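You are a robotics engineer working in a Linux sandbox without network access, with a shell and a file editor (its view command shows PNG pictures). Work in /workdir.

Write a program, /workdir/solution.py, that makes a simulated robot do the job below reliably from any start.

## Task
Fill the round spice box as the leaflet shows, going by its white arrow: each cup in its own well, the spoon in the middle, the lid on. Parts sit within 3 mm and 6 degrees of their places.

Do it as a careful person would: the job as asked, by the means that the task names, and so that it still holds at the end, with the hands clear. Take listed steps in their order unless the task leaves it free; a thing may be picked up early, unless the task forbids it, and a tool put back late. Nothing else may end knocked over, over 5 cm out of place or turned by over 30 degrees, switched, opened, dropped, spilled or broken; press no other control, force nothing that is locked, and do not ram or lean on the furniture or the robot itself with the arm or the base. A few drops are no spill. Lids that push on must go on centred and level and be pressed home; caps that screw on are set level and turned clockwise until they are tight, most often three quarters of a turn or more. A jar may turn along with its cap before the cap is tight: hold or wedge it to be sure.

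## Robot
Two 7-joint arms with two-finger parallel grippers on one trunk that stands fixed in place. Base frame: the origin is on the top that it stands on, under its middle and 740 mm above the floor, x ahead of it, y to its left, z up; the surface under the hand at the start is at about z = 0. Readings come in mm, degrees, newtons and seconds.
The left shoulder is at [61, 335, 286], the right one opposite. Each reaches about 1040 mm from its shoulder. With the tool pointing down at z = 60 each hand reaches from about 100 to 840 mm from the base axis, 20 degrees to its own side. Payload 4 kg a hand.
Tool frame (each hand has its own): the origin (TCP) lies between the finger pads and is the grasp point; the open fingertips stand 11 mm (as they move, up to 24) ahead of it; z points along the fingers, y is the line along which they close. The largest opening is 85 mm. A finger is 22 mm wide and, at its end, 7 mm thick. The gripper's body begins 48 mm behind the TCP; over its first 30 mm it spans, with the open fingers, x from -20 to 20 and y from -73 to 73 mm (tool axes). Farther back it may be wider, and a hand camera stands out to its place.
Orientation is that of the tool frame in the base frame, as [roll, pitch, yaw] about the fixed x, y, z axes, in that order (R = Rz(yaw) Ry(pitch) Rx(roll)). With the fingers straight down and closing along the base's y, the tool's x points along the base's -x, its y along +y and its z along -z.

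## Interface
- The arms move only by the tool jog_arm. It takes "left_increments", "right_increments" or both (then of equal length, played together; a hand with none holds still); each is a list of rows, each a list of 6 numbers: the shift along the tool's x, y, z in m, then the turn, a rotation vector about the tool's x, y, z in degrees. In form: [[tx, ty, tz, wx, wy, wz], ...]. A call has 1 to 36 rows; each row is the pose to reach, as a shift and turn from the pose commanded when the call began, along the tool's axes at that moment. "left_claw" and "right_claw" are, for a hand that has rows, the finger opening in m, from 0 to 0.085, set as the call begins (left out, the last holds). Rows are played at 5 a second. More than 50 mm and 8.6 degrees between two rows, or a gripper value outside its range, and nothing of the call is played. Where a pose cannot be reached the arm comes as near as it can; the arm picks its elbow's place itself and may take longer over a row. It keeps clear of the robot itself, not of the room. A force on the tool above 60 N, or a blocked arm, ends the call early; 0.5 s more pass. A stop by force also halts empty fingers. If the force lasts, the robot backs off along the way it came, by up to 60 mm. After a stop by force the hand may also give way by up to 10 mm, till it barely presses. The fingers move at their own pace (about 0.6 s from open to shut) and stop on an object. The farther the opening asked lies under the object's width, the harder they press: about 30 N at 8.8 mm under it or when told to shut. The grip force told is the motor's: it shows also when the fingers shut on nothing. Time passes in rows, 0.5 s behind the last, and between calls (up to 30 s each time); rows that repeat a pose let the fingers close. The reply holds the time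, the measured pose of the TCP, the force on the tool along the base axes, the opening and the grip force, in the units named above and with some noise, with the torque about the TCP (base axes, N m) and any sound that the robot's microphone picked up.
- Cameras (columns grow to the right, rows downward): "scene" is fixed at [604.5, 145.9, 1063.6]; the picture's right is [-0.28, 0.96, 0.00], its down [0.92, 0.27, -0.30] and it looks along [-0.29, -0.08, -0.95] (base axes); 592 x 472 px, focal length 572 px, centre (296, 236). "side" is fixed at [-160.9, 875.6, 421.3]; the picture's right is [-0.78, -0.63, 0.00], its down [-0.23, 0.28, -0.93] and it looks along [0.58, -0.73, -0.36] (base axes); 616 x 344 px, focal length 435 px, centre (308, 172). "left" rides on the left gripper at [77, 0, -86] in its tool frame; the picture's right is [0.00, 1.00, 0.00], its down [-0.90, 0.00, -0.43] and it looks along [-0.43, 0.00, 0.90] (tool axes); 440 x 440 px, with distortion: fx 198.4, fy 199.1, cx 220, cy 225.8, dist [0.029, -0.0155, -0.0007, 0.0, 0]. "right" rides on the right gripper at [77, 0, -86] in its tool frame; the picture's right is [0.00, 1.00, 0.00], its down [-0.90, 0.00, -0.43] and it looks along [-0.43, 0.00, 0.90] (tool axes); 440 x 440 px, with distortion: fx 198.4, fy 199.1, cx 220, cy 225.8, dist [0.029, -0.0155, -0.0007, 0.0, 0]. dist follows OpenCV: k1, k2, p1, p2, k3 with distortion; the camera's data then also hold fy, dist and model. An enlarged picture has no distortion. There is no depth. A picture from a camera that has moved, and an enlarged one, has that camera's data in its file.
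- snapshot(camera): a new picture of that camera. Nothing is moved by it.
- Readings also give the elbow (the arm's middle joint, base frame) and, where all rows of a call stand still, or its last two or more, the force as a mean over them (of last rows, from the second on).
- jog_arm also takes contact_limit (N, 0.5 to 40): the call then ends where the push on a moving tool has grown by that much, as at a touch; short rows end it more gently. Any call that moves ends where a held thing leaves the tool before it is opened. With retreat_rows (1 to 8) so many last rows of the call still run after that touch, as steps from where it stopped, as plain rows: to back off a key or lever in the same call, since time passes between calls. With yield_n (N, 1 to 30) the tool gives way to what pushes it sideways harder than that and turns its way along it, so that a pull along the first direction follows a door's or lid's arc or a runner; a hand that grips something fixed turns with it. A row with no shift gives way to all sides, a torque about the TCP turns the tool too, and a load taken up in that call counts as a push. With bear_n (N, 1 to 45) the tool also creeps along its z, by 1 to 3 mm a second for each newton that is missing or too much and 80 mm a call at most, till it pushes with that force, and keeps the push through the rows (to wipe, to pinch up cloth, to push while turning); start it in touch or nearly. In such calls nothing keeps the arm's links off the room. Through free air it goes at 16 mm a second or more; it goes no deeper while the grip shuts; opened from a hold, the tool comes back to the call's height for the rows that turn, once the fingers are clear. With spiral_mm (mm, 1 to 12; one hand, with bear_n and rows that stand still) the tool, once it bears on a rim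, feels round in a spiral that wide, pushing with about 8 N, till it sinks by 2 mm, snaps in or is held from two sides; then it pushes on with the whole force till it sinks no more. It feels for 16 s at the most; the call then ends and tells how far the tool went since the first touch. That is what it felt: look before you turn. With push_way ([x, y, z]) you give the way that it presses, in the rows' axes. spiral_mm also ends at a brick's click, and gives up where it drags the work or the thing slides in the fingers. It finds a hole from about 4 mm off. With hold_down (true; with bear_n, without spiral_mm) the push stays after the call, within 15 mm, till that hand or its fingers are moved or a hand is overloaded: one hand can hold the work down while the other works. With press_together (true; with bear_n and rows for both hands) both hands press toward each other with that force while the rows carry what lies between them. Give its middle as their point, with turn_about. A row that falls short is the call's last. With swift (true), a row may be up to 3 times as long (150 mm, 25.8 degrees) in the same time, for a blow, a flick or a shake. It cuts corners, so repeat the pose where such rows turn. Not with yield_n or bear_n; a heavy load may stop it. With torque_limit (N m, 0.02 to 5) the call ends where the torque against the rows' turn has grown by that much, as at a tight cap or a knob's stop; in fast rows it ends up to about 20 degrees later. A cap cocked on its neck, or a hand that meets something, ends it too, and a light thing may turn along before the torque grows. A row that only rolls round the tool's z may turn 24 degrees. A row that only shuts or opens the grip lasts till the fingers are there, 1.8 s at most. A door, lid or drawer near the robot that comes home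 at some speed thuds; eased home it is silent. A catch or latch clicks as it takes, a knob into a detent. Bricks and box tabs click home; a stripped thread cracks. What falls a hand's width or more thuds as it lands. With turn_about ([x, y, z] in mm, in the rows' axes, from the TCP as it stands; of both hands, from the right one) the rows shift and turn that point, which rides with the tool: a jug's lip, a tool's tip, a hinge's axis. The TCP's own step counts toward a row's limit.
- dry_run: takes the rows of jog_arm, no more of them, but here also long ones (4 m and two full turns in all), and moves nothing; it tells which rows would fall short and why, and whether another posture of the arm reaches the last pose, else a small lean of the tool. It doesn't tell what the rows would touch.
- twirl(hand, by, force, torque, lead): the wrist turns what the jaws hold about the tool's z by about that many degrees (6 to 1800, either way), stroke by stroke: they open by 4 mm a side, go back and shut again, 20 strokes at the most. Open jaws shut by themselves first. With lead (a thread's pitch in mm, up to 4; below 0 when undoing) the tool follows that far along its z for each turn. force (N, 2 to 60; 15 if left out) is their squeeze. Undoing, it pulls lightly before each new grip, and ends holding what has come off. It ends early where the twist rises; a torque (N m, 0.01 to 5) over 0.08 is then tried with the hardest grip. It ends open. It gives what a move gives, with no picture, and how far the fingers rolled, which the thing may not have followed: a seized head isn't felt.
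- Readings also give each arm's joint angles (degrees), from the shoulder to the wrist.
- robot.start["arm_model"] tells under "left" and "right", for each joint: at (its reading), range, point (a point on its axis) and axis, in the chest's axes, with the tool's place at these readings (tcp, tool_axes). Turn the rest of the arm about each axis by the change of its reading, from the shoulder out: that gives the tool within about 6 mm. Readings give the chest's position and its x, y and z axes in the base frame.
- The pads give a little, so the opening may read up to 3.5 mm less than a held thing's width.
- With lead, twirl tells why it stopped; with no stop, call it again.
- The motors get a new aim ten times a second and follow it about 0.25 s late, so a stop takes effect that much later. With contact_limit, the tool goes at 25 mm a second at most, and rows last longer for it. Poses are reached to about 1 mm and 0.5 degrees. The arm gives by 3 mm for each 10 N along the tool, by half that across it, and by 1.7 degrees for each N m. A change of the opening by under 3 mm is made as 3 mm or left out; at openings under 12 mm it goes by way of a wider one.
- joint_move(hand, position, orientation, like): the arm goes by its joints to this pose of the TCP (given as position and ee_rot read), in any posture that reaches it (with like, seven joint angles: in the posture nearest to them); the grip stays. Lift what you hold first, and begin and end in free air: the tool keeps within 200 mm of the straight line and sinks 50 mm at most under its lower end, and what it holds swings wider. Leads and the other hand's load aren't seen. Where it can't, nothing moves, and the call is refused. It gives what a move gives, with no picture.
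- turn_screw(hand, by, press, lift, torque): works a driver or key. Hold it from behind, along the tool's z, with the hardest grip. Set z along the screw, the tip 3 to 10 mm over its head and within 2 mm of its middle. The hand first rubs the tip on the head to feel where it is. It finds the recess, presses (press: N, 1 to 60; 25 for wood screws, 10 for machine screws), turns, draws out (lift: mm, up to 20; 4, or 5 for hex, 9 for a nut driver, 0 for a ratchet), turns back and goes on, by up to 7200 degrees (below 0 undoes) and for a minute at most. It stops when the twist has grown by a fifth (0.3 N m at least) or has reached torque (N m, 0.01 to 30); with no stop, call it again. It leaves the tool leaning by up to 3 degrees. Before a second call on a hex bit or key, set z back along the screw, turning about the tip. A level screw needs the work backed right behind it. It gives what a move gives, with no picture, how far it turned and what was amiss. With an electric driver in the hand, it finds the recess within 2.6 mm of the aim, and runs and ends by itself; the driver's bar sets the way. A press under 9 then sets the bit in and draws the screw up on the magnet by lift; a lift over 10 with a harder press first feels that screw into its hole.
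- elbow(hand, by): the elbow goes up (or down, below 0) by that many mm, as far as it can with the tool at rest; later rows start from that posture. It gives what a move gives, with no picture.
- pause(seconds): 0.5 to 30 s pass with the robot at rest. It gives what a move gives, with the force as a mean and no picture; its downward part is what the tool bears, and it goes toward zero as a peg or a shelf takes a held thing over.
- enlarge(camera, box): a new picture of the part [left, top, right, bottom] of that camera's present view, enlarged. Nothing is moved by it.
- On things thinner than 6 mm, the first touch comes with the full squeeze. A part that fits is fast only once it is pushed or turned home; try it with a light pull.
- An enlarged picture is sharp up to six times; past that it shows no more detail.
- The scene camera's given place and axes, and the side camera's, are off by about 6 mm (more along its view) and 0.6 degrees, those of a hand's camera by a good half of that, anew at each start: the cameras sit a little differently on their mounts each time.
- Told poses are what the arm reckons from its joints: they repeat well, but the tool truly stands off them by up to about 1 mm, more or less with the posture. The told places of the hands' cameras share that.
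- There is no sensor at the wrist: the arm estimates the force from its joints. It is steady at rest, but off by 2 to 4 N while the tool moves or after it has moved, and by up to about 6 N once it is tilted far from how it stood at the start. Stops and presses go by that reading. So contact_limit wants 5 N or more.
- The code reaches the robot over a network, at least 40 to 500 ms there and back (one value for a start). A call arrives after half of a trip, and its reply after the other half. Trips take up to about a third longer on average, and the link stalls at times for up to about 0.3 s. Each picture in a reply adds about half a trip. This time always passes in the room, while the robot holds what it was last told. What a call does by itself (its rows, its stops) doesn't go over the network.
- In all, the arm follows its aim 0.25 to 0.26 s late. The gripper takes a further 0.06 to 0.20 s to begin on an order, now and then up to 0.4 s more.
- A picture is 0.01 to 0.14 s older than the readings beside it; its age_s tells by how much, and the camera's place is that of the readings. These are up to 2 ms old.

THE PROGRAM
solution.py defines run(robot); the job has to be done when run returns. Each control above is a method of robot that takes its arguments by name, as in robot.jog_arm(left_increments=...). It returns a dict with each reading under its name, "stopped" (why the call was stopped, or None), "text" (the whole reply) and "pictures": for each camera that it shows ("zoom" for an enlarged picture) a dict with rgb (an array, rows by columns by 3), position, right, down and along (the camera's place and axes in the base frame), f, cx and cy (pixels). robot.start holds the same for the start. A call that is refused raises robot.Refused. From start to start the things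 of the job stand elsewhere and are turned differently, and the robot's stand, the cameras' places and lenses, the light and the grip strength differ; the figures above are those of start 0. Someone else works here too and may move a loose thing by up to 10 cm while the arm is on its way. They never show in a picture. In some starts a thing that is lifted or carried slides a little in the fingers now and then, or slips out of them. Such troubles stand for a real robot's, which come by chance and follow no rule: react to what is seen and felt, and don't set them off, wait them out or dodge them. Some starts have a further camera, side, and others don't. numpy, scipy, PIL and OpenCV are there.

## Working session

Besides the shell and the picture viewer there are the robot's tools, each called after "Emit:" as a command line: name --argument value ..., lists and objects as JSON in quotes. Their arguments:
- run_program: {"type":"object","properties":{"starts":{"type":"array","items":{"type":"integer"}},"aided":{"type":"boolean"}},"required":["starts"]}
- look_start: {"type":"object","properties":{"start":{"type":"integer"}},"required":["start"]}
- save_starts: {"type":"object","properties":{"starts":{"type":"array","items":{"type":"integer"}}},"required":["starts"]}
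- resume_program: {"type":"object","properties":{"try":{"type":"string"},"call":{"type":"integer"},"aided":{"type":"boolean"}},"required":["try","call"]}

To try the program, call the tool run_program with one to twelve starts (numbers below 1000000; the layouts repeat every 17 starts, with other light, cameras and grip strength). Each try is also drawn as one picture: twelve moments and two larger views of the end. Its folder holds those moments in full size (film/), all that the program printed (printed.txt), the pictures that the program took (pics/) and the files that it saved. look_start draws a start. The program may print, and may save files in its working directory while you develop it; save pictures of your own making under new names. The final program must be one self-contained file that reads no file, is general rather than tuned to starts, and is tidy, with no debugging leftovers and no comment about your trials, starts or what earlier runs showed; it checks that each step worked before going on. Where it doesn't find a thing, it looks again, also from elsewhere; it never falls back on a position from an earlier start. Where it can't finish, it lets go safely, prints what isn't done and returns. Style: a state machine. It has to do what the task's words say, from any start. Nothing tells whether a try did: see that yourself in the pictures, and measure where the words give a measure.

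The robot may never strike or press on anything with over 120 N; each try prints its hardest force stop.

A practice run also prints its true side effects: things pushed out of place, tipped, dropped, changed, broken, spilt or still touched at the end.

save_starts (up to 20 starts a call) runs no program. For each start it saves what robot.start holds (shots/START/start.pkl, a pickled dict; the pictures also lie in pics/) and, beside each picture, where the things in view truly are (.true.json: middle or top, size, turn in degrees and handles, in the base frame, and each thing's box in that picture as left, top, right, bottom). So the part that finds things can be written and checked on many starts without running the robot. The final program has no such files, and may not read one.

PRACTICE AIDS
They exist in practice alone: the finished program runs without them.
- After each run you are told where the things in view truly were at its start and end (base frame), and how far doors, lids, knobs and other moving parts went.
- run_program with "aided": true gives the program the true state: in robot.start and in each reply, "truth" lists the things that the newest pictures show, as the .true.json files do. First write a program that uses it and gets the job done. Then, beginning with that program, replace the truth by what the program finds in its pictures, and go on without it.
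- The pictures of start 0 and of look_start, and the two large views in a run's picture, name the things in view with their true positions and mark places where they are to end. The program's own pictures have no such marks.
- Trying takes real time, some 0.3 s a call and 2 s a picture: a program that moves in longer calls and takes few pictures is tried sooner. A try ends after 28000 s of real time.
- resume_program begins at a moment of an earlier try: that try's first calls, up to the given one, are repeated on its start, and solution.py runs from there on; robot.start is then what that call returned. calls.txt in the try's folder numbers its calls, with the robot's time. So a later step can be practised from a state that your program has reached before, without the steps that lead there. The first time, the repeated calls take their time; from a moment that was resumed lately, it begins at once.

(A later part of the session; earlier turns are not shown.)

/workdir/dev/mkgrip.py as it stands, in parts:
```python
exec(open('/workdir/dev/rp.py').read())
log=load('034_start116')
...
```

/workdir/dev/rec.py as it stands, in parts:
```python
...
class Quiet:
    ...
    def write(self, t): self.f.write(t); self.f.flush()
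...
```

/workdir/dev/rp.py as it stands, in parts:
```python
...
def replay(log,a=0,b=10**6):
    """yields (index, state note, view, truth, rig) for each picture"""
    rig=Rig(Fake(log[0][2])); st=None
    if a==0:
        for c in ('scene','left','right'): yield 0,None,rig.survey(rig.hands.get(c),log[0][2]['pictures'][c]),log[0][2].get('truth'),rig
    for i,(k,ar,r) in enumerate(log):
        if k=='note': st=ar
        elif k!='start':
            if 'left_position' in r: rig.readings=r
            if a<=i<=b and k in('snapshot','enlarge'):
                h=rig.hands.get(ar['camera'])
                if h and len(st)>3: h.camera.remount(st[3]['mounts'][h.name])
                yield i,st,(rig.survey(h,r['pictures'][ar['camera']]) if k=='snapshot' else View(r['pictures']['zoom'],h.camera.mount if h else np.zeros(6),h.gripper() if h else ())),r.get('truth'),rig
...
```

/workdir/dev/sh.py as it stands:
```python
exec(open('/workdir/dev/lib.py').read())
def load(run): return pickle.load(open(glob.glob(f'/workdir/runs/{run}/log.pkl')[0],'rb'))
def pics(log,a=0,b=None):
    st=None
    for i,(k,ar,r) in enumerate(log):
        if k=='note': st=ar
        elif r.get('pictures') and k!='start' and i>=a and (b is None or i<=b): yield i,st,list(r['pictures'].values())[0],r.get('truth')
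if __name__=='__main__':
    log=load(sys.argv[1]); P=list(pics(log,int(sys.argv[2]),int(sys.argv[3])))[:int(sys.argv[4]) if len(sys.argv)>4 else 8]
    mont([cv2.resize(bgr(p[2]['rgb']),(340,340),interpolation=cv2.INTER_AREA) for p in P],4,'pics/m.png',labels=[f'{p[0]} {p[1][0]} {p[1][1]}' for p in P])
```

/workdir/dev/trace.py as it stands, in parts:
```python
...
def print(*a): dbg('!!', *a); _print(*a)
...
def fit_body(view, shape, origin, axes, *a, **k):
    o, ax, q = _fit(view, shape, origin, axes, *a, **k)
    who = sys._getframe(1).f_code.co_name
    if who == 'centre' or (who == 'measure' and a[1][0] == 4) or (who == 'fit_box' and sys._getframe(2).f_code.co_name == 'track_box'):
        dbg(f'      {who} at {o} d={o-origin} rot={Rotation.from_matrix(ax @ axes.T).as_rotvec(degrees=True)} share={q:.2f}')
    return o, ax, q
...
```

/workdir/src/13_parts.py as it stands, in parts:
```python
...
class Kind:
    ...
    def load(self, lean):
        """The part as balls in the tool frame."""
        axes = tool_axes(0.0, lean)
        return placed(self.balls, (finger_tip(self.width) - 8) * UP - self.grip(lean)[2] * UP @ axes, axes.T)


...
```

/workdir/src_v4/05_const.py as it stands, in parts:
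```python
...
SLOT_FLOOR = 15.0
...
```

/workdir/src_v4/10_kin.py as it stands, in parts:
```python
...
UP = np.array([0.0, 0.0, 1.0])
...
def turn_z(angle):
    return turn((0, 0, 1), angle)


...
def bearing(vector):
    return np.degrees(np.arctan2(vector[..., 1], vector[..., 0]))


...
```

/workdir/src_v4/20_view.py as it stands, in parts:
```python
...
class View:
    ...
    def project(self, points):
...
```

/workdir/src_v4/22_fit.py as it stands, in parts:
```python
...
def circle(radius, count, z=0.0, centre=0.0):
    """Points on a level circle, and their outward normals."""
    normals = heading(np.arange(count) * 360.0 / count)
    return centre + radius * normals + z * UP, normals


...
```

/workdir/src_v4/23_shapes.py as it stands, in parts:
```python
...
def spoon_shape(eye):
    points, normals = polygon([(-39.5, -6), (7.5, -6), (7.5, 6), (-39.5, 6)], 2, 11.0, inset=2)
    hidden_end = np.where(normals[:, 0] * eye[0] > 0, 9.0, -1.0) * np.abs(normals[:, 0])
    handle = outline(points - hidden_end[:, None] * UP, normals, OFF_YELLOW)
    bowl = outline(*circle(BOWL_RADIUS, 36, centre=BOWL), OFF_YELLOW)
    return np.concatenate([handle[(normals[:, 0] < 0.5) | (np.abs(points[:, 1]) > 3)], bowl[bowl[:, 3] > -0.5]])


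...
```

View /tmp/c118.png

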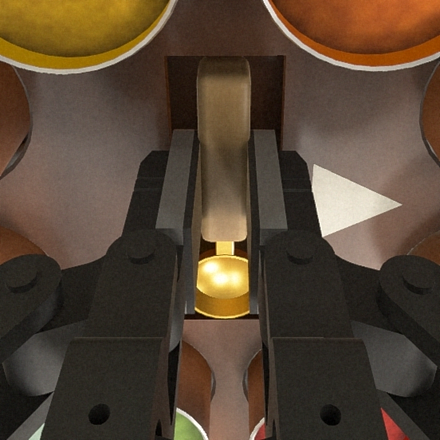

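```bash
cd /workdir; cat src/24_find.py
```

```text
# ---------------------------------------------------------------- finding things by colour

CELL, LIKELY = 2.5, 0.4
WORK_AREA = np.array([(-300.0, -800.0), (850.0, 800.0)])


def tones_of(colours):
    red, green, blue = np.moveaxis(np.log(colours + 6), -1, 0)
    return np.stack([(red + green + blue) / 3, red - green, (red + green) / 2 - blue], -1)


def likeness(tones, tone, spread=(0.35, 0.15, 0.2)):
    return np.exp(-0.5 * (((tones - np.float32(tone)) / np.float32(spread)) ** 2).sum(-1))


def table_like(tones):
    return (tones[..., 1] < 0.05) & (np.abs(tones[..., 2] - 0.05) < 0.2) & (tones[..., 0] > -0.8)


class Survey(View):
    """A wide view, with its tones taken against the table and with what stands in front of the table blanked out."""

    def __init__(self, picture, mount, blocking, bodies):
        super().__init__(picture, mount, blocking)
        self.open = np.ones(self.image.shape[:2], np.float32)
        for balls in bodies:
            self.blank(balls)
        self.tones = tones_of(self.image)
        spots = self.grid(0.0, 12.0)[0].reshape(-1, 3)
        tones = self.colours(spots[self.sees(spots)], self.tones)
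        tones = tones[(tones[:, 0] > 4.1) & (np.abs(tones[:, 2]) < 0.3)]
        self.useful = len(tones) > 50
        if self.useful:
            self.table_tone = np.median(tones[tones[:, 1] < np.quantile(tones[:, 1], 0.08) + 0.05], 0)
            self.tones -= self.table_tone

    def blank(self, balls):
        """Blanks out the convex hull of some balls."""
        depth = (balls[:, :3] - self.position) @ self.axes[:, 2]
        balls = balls[depth > balls[:, 3] + 4]
        if len(balls):
            rims = balls[:, None, :3] + balls[:, None, 3:] * circle(1, 12)[0] @ self.axes.T
            pixels = np.clip(self.project(rims.reshape(-1, 3)), -9000, 9000).astype(np.int32)
            cv2.fillConvexPoly(self.open, cv2.convexHull(pixels), 0.0)

    def clear(self, points):
        return self.shows(points) & (self.colours(points, self.open) > 0.5)

    def sees(self, points):
        """Which points are seen from far enough above."""
        toward = self.position - points
        return self.clear(points) & (toward[..., 2] > 0.38 * length(toward))

    def covers(self, feet):
        """Which of these places are seen well enough for a cup to be found there."""
        tops = at_height(feet, CUP_HEIGHT)
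        return self.sees(tops[..., None, :] + circle(CUP_RADIUS, 4)[0]).all(-1) & (self.grain(tops) < 2.4)

    def grid(self, z, cell=CELL):
        """Points over the part of the work area in view, at one height."""
        border = self.on_level(self.size * np.array([(u, v) for u in (0, 0.5, 1) for v in (0, 0.5, 1)]), z)[:, :2]
        near = np.clip(border, self.position[:2] - 2.4 * self.position[2], self.position[:2] + 2.4 * self.position[2])
        low, high = np.clip([near.min(0), near.max(0)], *WORK_AREA)
        x, y = np.meshgrid(np.arange(low[0], high[0] + 2 * cell, cell), np.arange(low[1], high[1] + 2 * cell, cell), indexing="ij")
        points = np.stack([x, y, np.full_like(x, z)], -1)
        return points, self.sees(points)

    def from_above(self, z):
        """Points of a level grid, the tones that are seen there, and which of them are in view."""
        points, seen = self.grid(z)
        return points, self.colours(points, self.tones), seen


def disc_mean(values, radius, inner=0.0):
    steps = np.arange(-int(radius / CELL), int(radius / CELL) + 1) * CELL
    distance = np.hypot(*np.meshgrid(steps, steps))
    kernel = np.float32((distance <= radius) & (distance >= inner))
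    return cv2.filter2D(np.float32(values), -1, kernel / kernel.sum(), borderType=cv2.BORDER_CONSTANT)


def all_round(values, radius, count=12):
    """The values found at this distance from each cell, for each of several directions."""
    shifts = circle(radius / CELL, count)[0]
    return np.array([cv2.warpAffine(values, np.float32([[1, 0, y], [0, 1, x]]), values.shape[1::-1]) for x, y, _ in shifts])


def peaks(score, points, count, least):
    """The highest local maxima as (score, point)."""
    score = np.float32(score)
    found = np.argwhere((score == cv2.dilate(score, np.ones((13, 13), np.uint8))) & (score > least))
    return sorted(((float(score[i, j]), points[i, j]) for i, j in found), key=lambda peak: -peak[0])[:count]


def table_points(view):
    """Points of the table top, well inside its edges, as far as this view shows it."""
    points, tones, seen = view.from_above(0.0)
    solid = disc_mean(table_like(cv2.blur(tones, (3, 3))) & seen, 25) > 0.98
    labels = ndimage.label(solid)[0]
    large = np.flatnonzero(np.bincount(labels.ravel())[1:] * CELL ** 2 > 80 ** 2) + 1
    return points[np.isin(labels, large)][:, :2]


def fit_box(view, filled, origin, axes, sigmas, reaches, obstacles, least):
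    """The pose of the box near a guess, turned by some wells if that fits clearly better, and the share of its outline found."""
    shape = box_shape(filled)
    origin, axes, share = fit_body([view], shape, origin, axes, sigmas, reaches, obstacles, least=least)
    best = max((fit_body([view], shape, origin, turn_z(yaw) @ axes, sigmas / 6, reaches[-1:], obstacles, least=least)
                for yaw in range(45, 360, 45)), key=lambda fit: fit[2])
    return best if share and best[2] > share + 0.12 else (origin, axes, share)


def find_box(view, filled, obstacles, known):
    """The pose of the box and the share of its outline that was found, or None. A known pose is kept unless another is clearly better."""
    points, tones, seen = view.from_above(BOX_TOP - 4)
    wood = likeness(tones, WOOD, (0.6, 0.2, 0.25)) * seen
    score = (disc_mean(wood, 105) / np.maximum(disc_mean(seen, 105), 0.45)
             - 2 * disc_mean(wood, 132, 120) / np.maximum(disc_mean(seen, 132, 120), 0.3))
    yaws, guesses = np.arange(0.0, 360.0, 4.0), []
    arrow = np.array([(26, -6, 0), (26, 6, 0), (31, 0, 0), (38, 0, 0)]) @ transposed(turn_z(yaws))
    shifts = np.array([(x, y, 0) for x in (-5, 0, 5) for y in (-5, 0, 5)])
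    for _, centre in peaks(score, points, 2, 0.2):
        spots = at_height(centre, BOX_TOP) + shifts[:, None, None] + arrow
        white = likeness(view.colours(spots, view.tones), (0.55, 0.17, 0.1), (0.45, 0.12, 0.15)).mean(-1) * view.shows(spots, 15).all(-1)
        if white.max() > 0.3:
            guesses.append((at_height(centre, 0), turn_z(yaws[ndimage.gaussian_filter1d(white.max(0), 2, mode="wrap").argmax()])))
    fits = [fit_box(view, filled, *guess, np.array([15, 15, 8, 0, 0, 8]), (12, 8, 6, 4, 3), obstacles, 130)
            for guess in guesses + [known] * bool(known and guesses)]
    return max(fits, key=lambda fit: fit[2] + 0.12 * bool(known and fit is fits[-1]), default=None)


def white_discs(tones):
    """How much each cell looks like the middle of an even, pale disc that darkens toward its rim all round."""
    light = np.ascontiguousarray(tones[..., 0])
    smooth = cv2.blur(light, (3, 3))
    inside = disc_mean(smooth, 13)
    rim = np.min([all_round(light, radius, 16) for radius in (20, 21.5, 23, 24.5)], 0)
    drop = np.sort(np.minimum(all_round(smooth, 14, 16), inside) - rim, 0)[:8]
    even = np.exp(-0.5 * (disc_mean(smooth ** 2, 13) - inside ** 2) / 0.06 ** 2)
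    return np.clip(drop / 0.1, 0, 1).mean(0) * even * disc_mean(likeness(tones, SPICES[WHITE], (0.5, 0.1, 0.14)), 15)


def find_cups(view, spices, z):
    """Likely cups of these spices, standing at about this height, as (score, part)."""
    points, tones, seen = view.from_above(z + CUP_HEIGHT - 1)
    inside = disc_mean(tones, 15)
    contrast = np.max([np.abs(all_round(tones, radius) - inside) @ np.float32([1, 2, 2]) for radius in (22, 24.5, 27)], 0)
    bounded = np.clip(np.sort(contrast, 0)[1] / 0.25, 0, 1)
    found = []
    for spice in spices:
        if spice == WHITE:
            score = np.maximum(white_discs(tones), 0) ** 1.5
        else:
            like = likeness(tones, SPICES[spice])
            filled = np.sort(all_round(like, 16.5), 0)[2]
            spilling = np.sort(all_round(like * likeness(tones, inside, (0.12, 0.08, 0.1)), 25.5), 0)[6:].mean(0)
            score = np.sqrt(np.maximum(disc_mean(like, 15) * filled, 0)) * bounded * (1 - spilling)
        score *= disc_mean(seen, 22) > 0.7
        found += [(value, Part(spice, CUP, at_height(point, z))) for value, point in peaks(score, points, 4, LIKELY)]
    return found


def find_spoons(view, z):
    """Likely spoons, lying at about this height, as (score, part)."""
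    points, tones, seen = view.from_above(z + BOWL[2])
    gold = likeness(tones, GOLD, (0.6, 0.15, 0.3)) * seen
    yaws = np.arange(0.0, 360.0, 5.0)
    results = []
    for value, bowl in peaks(disc_mean(gold, 10) - 2 * disc_mean(gold, 21, 15), points, 5, 0.15):
        lanes = np.array([[(-x, y, 3) for x in np.linspace(25, 62, 8)] for y in (0, -12, 12)])
        tan = likeness(view.colours(bowl + lanes @ transposed(turn_z(yaws))[:, None], view.tones), HANDLE, (0.45, 0.12, 0.15)).mean(-1)
        handle = ndimage.gaussian_filter1d(tan[:, 0] - tan[:, 1:].mean(1), 1, mode="wrap")
        yaw = yaws[handle.argmax()]
        results.append((1.2 * np.sqrt(value * max(handle.max(), 0)), Part("spoon", SPOON, bowl - turn_z(yaw) @ BOWL, yaw)))
    return results


def find_lids(view, z):
    """Likely lids, lying at about this height, as (score, part): a wooden knob with nothing like it nearby."""
    points, tones, seen = view.from_above(z + LID_HEIGHT - 6)
    knob = likeness(tones, KNOB, (0.5, 0.18, 0.22)) * seen
    score = disc_mean(knob, 11) - 2 * disc_mean(knob, 34, 22)
    return [(value, Part("lid", LID, at_height(point, z))) for value, point in peaks(score, points, 4, LIKELY)]


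def find_parts(view, names, z=None):
    """Likely parts of these names as (score, part), at their usual heights or all at the height z."""
    spices = [name for name in names if name in SPICES]
    found = find_cups(view, spices, TRAY_FLOOR / 2 if z is None else z) if spices else []
    found += find_spoons(view, SPOON_REST if z is None else z) if "spoon" in names else []
    found += find_lids(view, z or 0.0) if "lid" in names else []
    fitted = []
    for score, part in found:
        if score > LIKELY:
            foot, axes, share = fit_body([view], shape_of(part), part.foot, turn_z(part.yaw), np.array([6, 6, 2, 0, 0, 6]), (6, 4, 3, 2))
            fitted.append((score * min(1.0, share / 0.25), replace(part, foot=foot, yaw=bearing(axes[:, 0]))))
    return fitted


def spice_of(view, part, table_tone):
    """The spice that a close view shows in a cup."""
    tones = tones_of(view.colours(part.top + circle(10, 12, -2.0)[0] @ part.axes.T)) - table_tone
    return max(SPICES, key=lambda spice: likeness(np.median(tones, 0), SPICES[spice], (0.7, 0.15, 0.2)))


def measure(views, part, obstacles, tipped=False):
    """A part as close views show it near where it is thought to be. With `tipped` it is sought at other tilts and heights too."""
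    guesses, sigmas = [(part.foot, part.axes)], np.array([5, 5, 6, 2, 2, 5])
    if tipped:
        ray = (views[0].position - part.top) / (views[0].position - part.top)[2]
        tilts = [np.eye(3)] + [turn(heading(yaw), tilt) for tilt in part.kind.tilts for yaw in np.arange(0.0, 360.0, 45.0)]
        guesses = [(part.top + rise * ray - part.kind.height * (tilt @ part.axes)[:, 2], tilt @ part.axes) for tilt in tilts for rise in (-12, 0, 14)]
        sigmas = np.array([10, 10, 12, 12, 12, 12])
    fits = [fit_body(views, shape_of(part), *guess, sigmas, (9, 6, 4, 3, 2)[not tipped:], obstacles) for guess in guesses]
    foot, axes, share = fit_body(views, shape_of(part), *max(fits, key=lambda fit: fit[2])[:2], sigmas, (4, 3, 2, 1.5, 1), obstacles)
    return replace(part.posed(foot, axes), share=share)


def measure_held(view, part, frame):
    """The foot and axes of a part between the pads, where it can only slide and tip in the x-z plane of this frame."""
    def fit(foot, axes):
        return fit_body([view], shape_of(part), foot, axes, np.array([3, 0.7, 4, 1, 6, 1]), (6, 4, 3, 2, 1.5, 1), frame=frame)

    best = fit(*fit(part.foot, part.axes)[:2])
    slides = [(shift, 0, 0, 0, tip, 0) for shift in (0, 5, -5) for tip in (0, 7, -7) if shift or tip] + [(0, 0, -4, 0, 0, 0)]
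    for slide in np.array(slides, float) if best[2] < 0.88 else ():
        other = fit(*fit(*moved(part.foot, part.axes, frame, slide))[:2])
        best = other if other[2] > best[2] + (0.12 if slide[2] else 0.05) else best
    return best[:2] if best[2] > part.kind.least_share else (part.foot, part.axes)


class EdgeMap:
    """How clearly an edge runs within a few millimetres of each pixel of a view, for each of eight directions."""

    def __init__(self, view, point):
        self.view, self.maps = view, []
        blur = max(0.75 / view.grain(point), 0.7)
        slopes = blur * np.stack(np.gradient(cv2.GaussianBlur(np.log(view.image.mean(-1) + 12), (0, 0), blur))[::-1], -1)
        for x, y, _ in heading(np.arange(8) * 22.5):
            clarity = np.float32(np.clip((np.abs(slopes @ (y, -x)) - 1.5 * np.abs(slopes @ (x, y))) / 0.04, 0, 1))
            self.maps.append(cv2.GaussianBlur(cv2.dilate(clarity, np.ones((int(4 * blur) | 1,) * 2, np.uint8)), (0, 0), 1.3 * blur))
        self.maps = np.pad(self.maps, ((0, 0), (1, 1), (1, 1)), constant_values=0.3)

    def at(self, pixels, angles):
        columns, rows = np.moveaxis(np.clip(pixels + 1, 0, self.view.size + 1).astype(int), -1, 0)
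        return self.maps[np.round(angles / 22.5).astype(int) % 8, rows, columns]

    def round_blobs(self, middles):
        """How well edges enclose each point, at about the size of a cup."""
        angles = np.arange(16)[:, None] * 22.5
        offsets = (heading(angles) * np.array([17, 21, 25, 29])[:, None])[..., :2] / self.view.grain(middles)[:, None, None, None]
        return self.at(self.view.project(middles)[:, None, None] + offsets, angles + 90).max(-1).mean(-1)

    def along(self, points, tangents):
        pixels = self.view.project(points)
        return self.at(pixels, bearing(self.view.project(points + tangents) - pixels))

    def cups(self, middles, axes):
        """How well edges follow the outline of a cup with these axes round each point."""
        feet = middles - CUP_HEIGHT / 2 * axes[:, 2]
        points, tangents, seen = cup_edges((self.view.position - feet) @ axes, 12)
        return (self.along(feet[:, None] + points @ axes.T, tangents @ axes.T) * seen).sum(1) / seen.sum(1)


def find_bare_cup(views, spice, middles, table_tone, obstacles):
    """A cup at any tilt with its middle near one of these points, by its edges in several views."""
    maps, promise = [EdgeMap(view, middles.mean(0)) for view in views], 0
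    for view, edges in zip(views, maps):
        tones = tones_of(view.colours(middles[:, None] + circle(11, 8)[0] @ view.axes.T)) - table_tone
        coloured = np.maximum(likeness(tones, STEEL, (9, 0.1, 0.2)), likeness(tones, SPICES[spice], (9, 0.1, 0.2)))
        promise = promise + edges.round_blobs(middles) * (0.4 + 0.6 * coloured.mean(1))
    middles = middles[np.argsort(-promise)[:1200]]
    tilts = [turn_z(yaw) @ turn_y(pitch) for pitch, step in ((0, 360), (22, 45), (45, 30), (68, 22.5), (90, 15))
             for yaw in np.arange(0.0, 360.0 - 180 * (pitch == 90), step)]
    scores, fits = np.array([sum(edges.cups(middles, axes) for edges in maps) for axes in tilts]), []
    for _ in range(12):
        tilt, index = np.unravel_index(scores.argmax(), scores.shape)
        scores[np.ix_(np.abs(np.array(tilts)[..., 2] @ tilts[tilt][:, 2]) > 0.85, length(middles - middles[index]) < 14)] = 0
        fits.append(fit_body(views, bare_cup_shape, middles[index] - CUP_HEIGHT / 2 * tilts[tilt][:, 2], tilts[tilt],
                             np.array([6, 6, 6, 12, 12, 12]), (6, 5, 4, 3, 2, 1.5), obstacles))
    foot, axes, share = max(fits, key=lambda fit: fit[2])
    return Part(spice, CUP, foot, share=share).posed(foot, axes)


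def best_confirmed(views, name, kind, poses, scores, obstacles):
    """Fits a part from the few best of many rated poses (foot, yaw, pitch) and gives the best fit."""
    fits = []
    for _ in range(6):
        pose = poses[scores.argmax()]
        scores = np.where(length(poses - pose) < 16, 0, scores)
        fits.append(fit_body(views, shape_of(Part(name, kind, pose[:3])), pose[:3], turn_z(pose[3]) @ turn_y(pose[4]),
                             np.array([6, 6, 6, 12, 12, 12]), (6, 5, 4, 3, 2, 1.5), obstacles))
    foot, axes, share = max(fits, key=lambda fit: fit[2])
    return Part(name, kind, foot, share=share).posed(foot, axes)


def find_fallen_lid(views, spots, box_origin):
    """The lid over one of these spots, level or with one side up on the box, by its edges in several views."""
    poses = np.concatenate([np.column_stack([spots + LID_RADIUS * np.sin(np.radians(pitch)) * UP, bearing(spots - box_origin),
                                             np.full(len(spots), pitch)]) for pitch in (0, 4, 10, 13)])
    rows, axes = lid_shape(UP)[60:180:3], transposed(turn_z(poses[:, 3]) @ turn_y(poses[:, 4]))
    scores = sum(EdgeMap(view, spots.mean(0)).along(poses[:, None, :3] + rows[:, :3] @ axes, rows[:, 10:] @ axes).mean(1) for view in views)
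    return best_confirmed(views, "lid", LID, poses, scores, ())


def find_fallen_spoon(views, spots, table_tone, obstacles):
    """The spoon at any tilt over these spots: where several views agree on its bowl, and from there on its handle."""
    def agreement(points, tone, spread):
        return np.mean([view.colours(points, np.float32(likeness(tones_of(view.image) - table_tone, tone, spread))) for view in views], 0)

    bowls = (spots[:, None] + np.arange(8, 66, 4)[:, None] * UP).reshape(-1, 3)
    gold = agreement(bowls[:, None] + np.concatenate([circle(6, 6)[0], circle(18, 6)[0]]), GOLD, (0.6, 0.15, 0.3))
    gold = gold[:, :6].mean(1) - 0.7 * gold[:, 6:].mean(1)
    order = np.argsort(-gold)[:150]
    index, yaws, pitches = (each.ravel() for each in np.meshgrid(order, np.arange(0, 360, 10), np.arange(-60, 61, 10)))
    axes = turn_z(yaws) @ turn_y(pitches)
    feet = bowls[index] - axes @ BOWL
    handle = np.array([(x, y, 6) for x in (-35, -22, -9, 3) for y in (-3, 3)])
    tan = agreement(feet[:, None] + handle @ transposed(axes), HANDLE, (0.45, 0.12, 0.15)).mean(1)
    spoon = best_confirmed(views, "spoon", SPOON, np.column_stack([feet, yaws, pitches]), gold[index] * tan, obstacles)
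    return spoon if spoon.share > SPOON.least_share else spoon.recast(SPOON_ASKEW)


def judged(views, spoon):
    """A fallen spoon, marked as askew if close views show its outline badly, or as face down if its bowl's floor is on top."""
    up, down = (fit_body(views, bowl_shape(*bowl), spoon.foot, spoon.axes, np.array([2, 2, 3, 4, 4, 3]), (2, 1.5, 1, 1))[2]
                for bowl in (BOWL_UP, BOWL_DOWN))
    return spoon.recast(SPOON_ASKEW if spoon.share < 0.7 else SPOON_TO_TURN if down > up + 0.06 else spoon.kind)


def openness(views, part, table_tone, obstacles):
    """How much the top end of a cup looks like its spice (toward 1) or like bare steel (toward -1); 0 if it is not seen."""
    face = part.top + np.concatenate([circle(radius, 12)[0] for radius in (6, 12, 17)]) @ part.axes.T
    tones = [tones_of(view.colours(face[~hidden(view, face, obstacles)])) for view in views
             if (view.position - part.top) @ part.axes[:, 2] > 0.2 * length(view.position - part.top) and not hidden(view, face, obstacles).all()]
    if not tones:
        return 0.0
    tones = np.concatenate(tones) - table_tone
    spice, steel = np.array(SPICES[part.name]) - (0.4, 0, 0), np.array(STEEL)
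    way = (spice - steel) * (0.15, 1, 1)
    return float(np.clip(np.median(2 * (tones - steel) @ way / ((spice - steel) @ way) - 1), -1, 1))


def find_clutter(view):
    """Places where something stands that is neither table nor bare metal."""
    points, tones, seen = view.from_above(CUP_HEIGHT)
    warm = seen & (tones[..., 1] + tones[..., 2] > 0.3)
    uneven = disc_mean(tones[..., 2] ** 2, 15) - disc_mean(tones[..., 2], 15) ** 2 > 0.04 ** 2
    return points[::12, ::12][disc_mean(warm & uneven, 25)[::12, ::12] > 0.6]


def sheet_axes(yaw):
    """The axes of a leaflet that leans back toward this bearing."""
    return turn_z(yaw - 90) @ turn((1, 0, 0), SHEET_SLOPE)


def find_leaflet(view):
    """The pose of the leaflet and how well its print and edges fit, or None."""
    dark = np.concatenate([circle(radius, 7, centre=np.array(centre))[0] for centre, radius in DARK_DISCS])
    paper = np.array([(x, y, 0) for x in (-200, -97, 50, 192) for y in (10, 30, 112)] + [(-200, 150, 0), (-105, 235, 0), (0, 235, 0)])
    front = np.array([(x, -25, 0) for x in np.linspace(-100, 190, 6)])
    paper_like = likeness(view.tones, (0.4, 0.16, 0.06), (0.4, 0.08, 0.12))
    dark_like = likeness(view.tones, (-0.45, 0.38, 0.28), (0.45, 0.25, 0.3)) * (1 - paper_like)
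    maps = [cv2.GaussianBlur(np.float32(like), (0, 0), 1.5) for like in (dark_like, paper_like, table_like(view.tones))]

    def scores(feet, yaw):
        spots = [dark @ sheet_axes(yaw).T, paper @ sheet_axes(yaw).T, front @ turn_z(yaw - 90).T]
        total = 1.0
        for offsets, like in zip(spots, maps):
            points = feet[:, None] + offsets
            seen = view.clear(points)
            total = total * (view.colours(points, like) * seen).sum(1) / np.maximum(seen.sum(1), 0.55 * len(offsets))
        return total * ((view.position - feet) @ sheet_axes(yaw)[:, 2] > 30)

    points, seen = view.grid(0.0, 16.0)
    feet = points.reshape(-1, 3)
    feet = feet[(length(feet) > 200) & (feet[:, 0] > 0) & view.shows(feet, -60)]
    tries = [(feet[np.abs(wrapped(bearing(feet) - yaw)) < 55], yaw) for yaw in np.arange(-90.0, 91.0, 6.0)]
    tries = [(scores(feet, yaw), feet, yaw) for feet, yaw in tries if len(feet)]
    if not tries:
        return None
    score, feet, yaw = max(tries, key=lambda attempt: attempt[0].max())
    origin, axes, share = fit_body([view], sheet_shape, feet[score.argmax()], sheet_axes(yaw),
                                   np.array([20, 20, 5, 0, 0, 5]), (20, 14, 10, 6, 4))
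    return origin, axes, share * min(1.0, score.max() / 0.2)


def read_panel(view, origin, axes):
    """From the leaflet's last panel: the spice of each well and the spoon's turn from the arrow, or None."""
    origin, axes, share = fit_body([view], panel_shape, origin, axes, np.array([20, 20, 8, 0, 0, 0]), (20, 12, 8, 5, 3, 2), frame=axes)
    if share < 0.6 or not view.clear(origin + circle(PANEL_RADIUS - 5, 12, centre=PANEL)[0] @ axes.T).all():
        return None

    def tones_at(distance, angles, radius):
        patch = np.concatenate([circle(radius, 8)[0], circle(radius / 2, 4)[0]])
        spots = PANEL + distance * PANEL_RADIUS / BOX_RADIUS * heading(angles)[:, None] + patch
        return np.median(view.colours(origin + spots @ axes.T, view.tones), 1)

    yaws, sides = np.arange(0.0, 360.0, 45.0), np.array([-90.0, 90.0])
    arrow = yaws[(tones_at(31, yaws, 2) @ (1, -1, -1)).argmax()]
    yellows = tones_at(BOWL[0], arrow + sides, 3)[:, 2]
    dots, spices = ((tones - tones.mean(0)) / tones.std(0)
                    for tones in (tones_at(WELL_RING, arrow + WELL_ANGLES, 5), np.array(list(SPICES.values()))))
    unlikeness = length(dots[:, None] - spices)
    wells, matches = linear_sum_assignment(unlikeness)
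    misfits = unlikeness[wells, matches]
    swaps = unlikeness[:, matches] + unlikeness[:, matches].T - misfits - misfits[:, None]
    if misfits.max() > 1.4 or swaps[np.triu_indices(8, 1)].min() < 0.3 or np.ptp(yellows) < 0.04:
        return None
    return [list(SPICES)[match] for match in matches], sides[yellows.argmax()]
```

```bash
cd /workdir; export OMP_NUM_THREADS=1; cat > dev/t_centre.py <<'EOF'
exec(open('/workdir/dev/rp.py').read())
import sys
def sunk(eye):
    rows=spoon_shape(eye)
    return rows[rows[:,3]*eye[0] < 0.9*abs(eye[0])] 
def sunk2(eye):
    rows=spoon_shape(eye)
    return rows[(rows[:,0]>-39)|(eye[0]>0)] 
for s in range(118,126):
    log=load(f'037_start{s}')
    idx=[i for i,(k,a,r) in enumerate(log) if k=='note' and a[0]=='centre'][-1]
    for i,st,view,truth,rig in replay(log,idx,idx+1):
        origin,axes=st[3]['box']
        foot=origin+SLOT_FLOOR*UP
        best=None
        for yaw in (90,-90):
            ax=turn_z(bearing(axes[:,0])+yaw)
            f,a2,q=fit_body([view],spoon_shape,foot,ax,np.array([3,3,0,0,0,3]),(4,3,2,1.5,1))
            if best is None or q>best[0]: best=(q,ax,f)
        q,ax,f=best
        for shp in (spoon_shape,sunk2):
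          out=[]
          for st0 in (-3,-1.5,0,1.5,3):
            f,a2,q=fit_body([view],shp,foot+st0*ax[:,0],ax,np.array([10,3,0,0,0,3]),(4,3,2,1.5,1),frame=ax)
            out.append(f'{(f-foot)@ax[:,0]:.1f}/{q:.2f}')
          print(s,shp.__name__,out)
        if s in (118,120,125):
            img=cv2.cvtColor(log[i][2]['pictures']['zoom']['rgb'],cv2.COLOR_RGB2BGR); img=cv2.resize(img,None,fx=3,fy=3,interpolation=cv2.INTER_CUBIC)
            o=foot+{118:-1.8,120:-1.9,125:-1.6}[s]*ax[:,0]
            rows=spoon_shape((view.position-o)@ax)
            for p in view.project(o+rows[:,:3]@ax.T): cv2.circle(img,tuple(int(v) for v in (p+0.5)*3),2,(255,0,0),-1)
            cv2.imwrite(f'/tmp/c{s}.png',img[120:1050,480:860])
cv2.imwrite('/tmp/c.png',np.hstack([cv2.imread(f'/tmp/c{s}.png') for s in (118,120,125)]))
EOF
python dev/t_centre.py
```

```text
118 spoon_shape ['-1.7/0.77', '-1.7/0.77', '-0.5/0.85', '-0.5/0.88', '4.4/0.59']
118 sunk2 ['-1.7/0.93', '-1.7/0.93', '-0.7/0.96', '-0.6/0.92', '-0.6/0.88']
119 spoon_shape ['1.7/0.85', '1.7/0.85', '1.7/0.85', '1.7/0.85', '1.7/0.85']
119 sunk2 ['1.7/0.85', '1.7/0.85', '1.7/0.85', '1.7/0.85', '1.7/0.85']
120 spoon_shape ['-2.2/0.74', '-2.1/0.74', '-2.1/0.74', '-2.1/0.74', '4.2/0.46']
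120 sunk2 ['-2.2/0.93', '-2.1/0.93', '-2.1/0.93', '-2.1/0.93', '-2.1/0.93']
121 spoon_shape ['0.9/0.80', '0.9/0.80', '0.9/0.78', '0.9/0.76', '0.9/0.79']
121 sunk2 ['0.9/0.80', '0.9/0.80', '0.9/0.78', '0.9/0.76', '0.9/0.79']
122 spoon_shape ['-1.1/0.73', '-1.1/0.73', '-1.1/0.73', '-1.1/0.73', '-1.1/0.73']
122 sunk2 ['-1.1/0.73', '-1.1/0.73', '-1.1/0.73', '-1.1/0.73', '-1.1/0.73']
123 spoon_shape ['-1.2/0.85', '-1.2/0.85', '-1.2/0.85', '-1.2/0.85', '-1.2/0.85']
123 sunk2 ['-1.2/0.85', '-1.2/0.85', '-1.2/0.85', '-1.2/0.85', '-1.2/0.85']
124 spoon_shape ['-1.5/0.79', '-1.5/0.79', '-1.5/0.77', '-1.5/0.77', '-1.5/0.77']
124 sunk2 ['-1.5/0.79', '-1.5/0.79', '-1.5/0.77', '-1.5/0.77', '-1.5/0.77']
125 spoon_shape ['-1.6/0.91', '-1.6/0.91', '-1.5/0.88', '-1.4/0.94', '3.4/0.59']
125 sunk2 ['-2.1/0.93', '-2.1/0.93', '-1.1/0.89', '-1.0/0.89', '-0.9/0.93']
```

View /tmp/c.png

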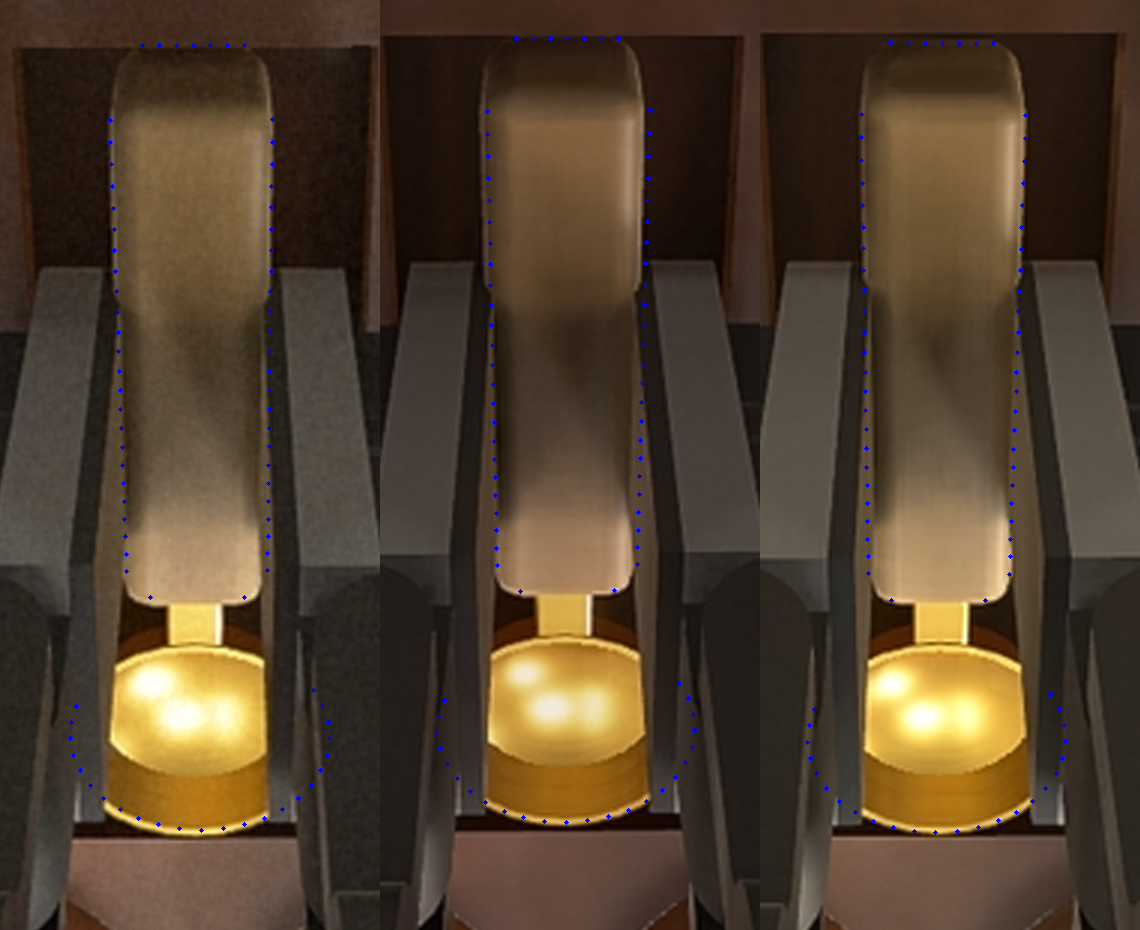

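```bash
cd /workdir; export OMP_NUM_THREADS=1; python - <<'EOF'
s=open('/workdir/dev/t_centre.py').read()
s=s.replace("for s in range(118,126):","""def sunk3(eye):
    rows=sunk2(eye); rows[:,6:9]=(-0.4,-0.6,0.3); return rows
def sunk4(eye):
    rows=sunk2(eye); rows[:,6:9]=(-0.4,-0.6,0.0); return rows
def sunk5(eye):
    rows=spoon_shape(eye); rows[:,6:9]=(-0.4,-0.6,0.0); return rows
for s in range(118,126):""").replace("(spoon_shape,sunk2)","(sunk3,sunk4,sunk5)")
open('/workdir/dev/t_centre.py','w').write(s)
EOF
python dev/t_centre.py
```

```text
118 sunk3 ['-0.9/1.00', '-0.9/1.00', '-0.8/1.00', '-0.8/1.00', '-0.8/1.00']
118 sunk4 ['-0.9/1.00', '-0.9/1.00', '-0.9/1.00', '-0.9/1.00', '-0.9/1.00']
118 sunk5 ['-0.8/0.88', '-0.8/0.85', '-0.7/0.85', '-0.7/0.85', '3.9/0.66']
119 sunk3 ['1.8/0.87', '1.8/0.89', '1.8/0.89', '1.8/0.89', '1.8/0.89']
119 sunk4 ['-0.1/0.58', '-0.1/0.58', '1.8/0.90', '1.8/0.92', '1.8/0.92']
119 sunk5 ['-0.1/0.58', '-0.1/0.58', '1.8/0.90', '1.8/0.92', '1.8/0.92']
120 sunk3 ['-1.3/1.00', '-1.3/1.00', '-1.3/1.00', '-1.3/1.00', '3.1/0.59']
120 sunk4 ['-1.4/1.00', '-1.3/1.00', '-1.3/1.00', '-1.3/1.00', '1.1/0.75']
120 sunk5 ['-1.3/0.88', '-1.3/0.88', '-1.3/0.88', '2.8/0.66', '2.8/0.66']
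121 sunk3 ['0.9/0.89', '0.9/0.89', '0.9/0.89', '0.9/0.89', '0.9/0.89']
121 sunk4 ['-0.9/0.57', '-0.9/0.57', '0.9/0.87', '0.9/0.87', '0.9/0.88']
121 sunk5 ['-0.9/0.57', '-0.9/0.57', '0.9/0.87', '0.9/0.87', '0.9/0.88']
122 sunk3 ['-1.1/0.89', '-1.1/0.89', '-1.1/0.89', '-1.1/0.89', '-1.1/0.89']
122 sunk4 ['-1.1/0.98', '-1.1/0.98', '-1.1/0.98', '-1.1/0.98', '-1.1/0.98']
122 sunk5 ['-1.1/0.98', '-1.1/0.98', '-1.1/0.98', '-1.1/0.98', '-1.1/0.98']
123 sunk3 ['-1.2/0.89', '-1.2/0.89', '-1.2/0.89', '-1.2/0.89', '-1.2/0.89']
123 sunk4 ['-1.2/0.95', '-1.2/0.95', '-1.2/0.93', '-1.2/0.93', '-1.2/0.93']
123 sunk5 ['-1.2/0.95', '-1.2/0.95', '-1.2/0.93', '-1.2/0.93', '-1.2/0.93']
124 sunk3 ['-1.5/0.85', '-1.5/0.84', '-1.5/0.84', '-1.4/0.84', '3.3/0.56']
124 sunk4 ['-1.5/0.92', '-1.5/0.92', '-1.5/0.92', '-1.5/0.92', '3.3/0.56']
124 sunk5 ['-1.5/0.92', '-1.5/0.92', '-1.5/0.92', '-1.5/0.92', '3.3/0.56']
125 sunk3 ['-1.2/1.00', '-1.2/1.00', '-1.2/1.00', '-1.2/1.00', '-1.2/1.00']
125 sunk4 ['-1.3/1.00', '-1.3/1.00', '-1.3/1.00', '-1.3/1.00', '-1.3/1.00']
125 sunk5 ['-1.5/0.97', '-1.5/0.97', '-1.5/0.97', '2.9/0.62', '2.9/0.62']
```

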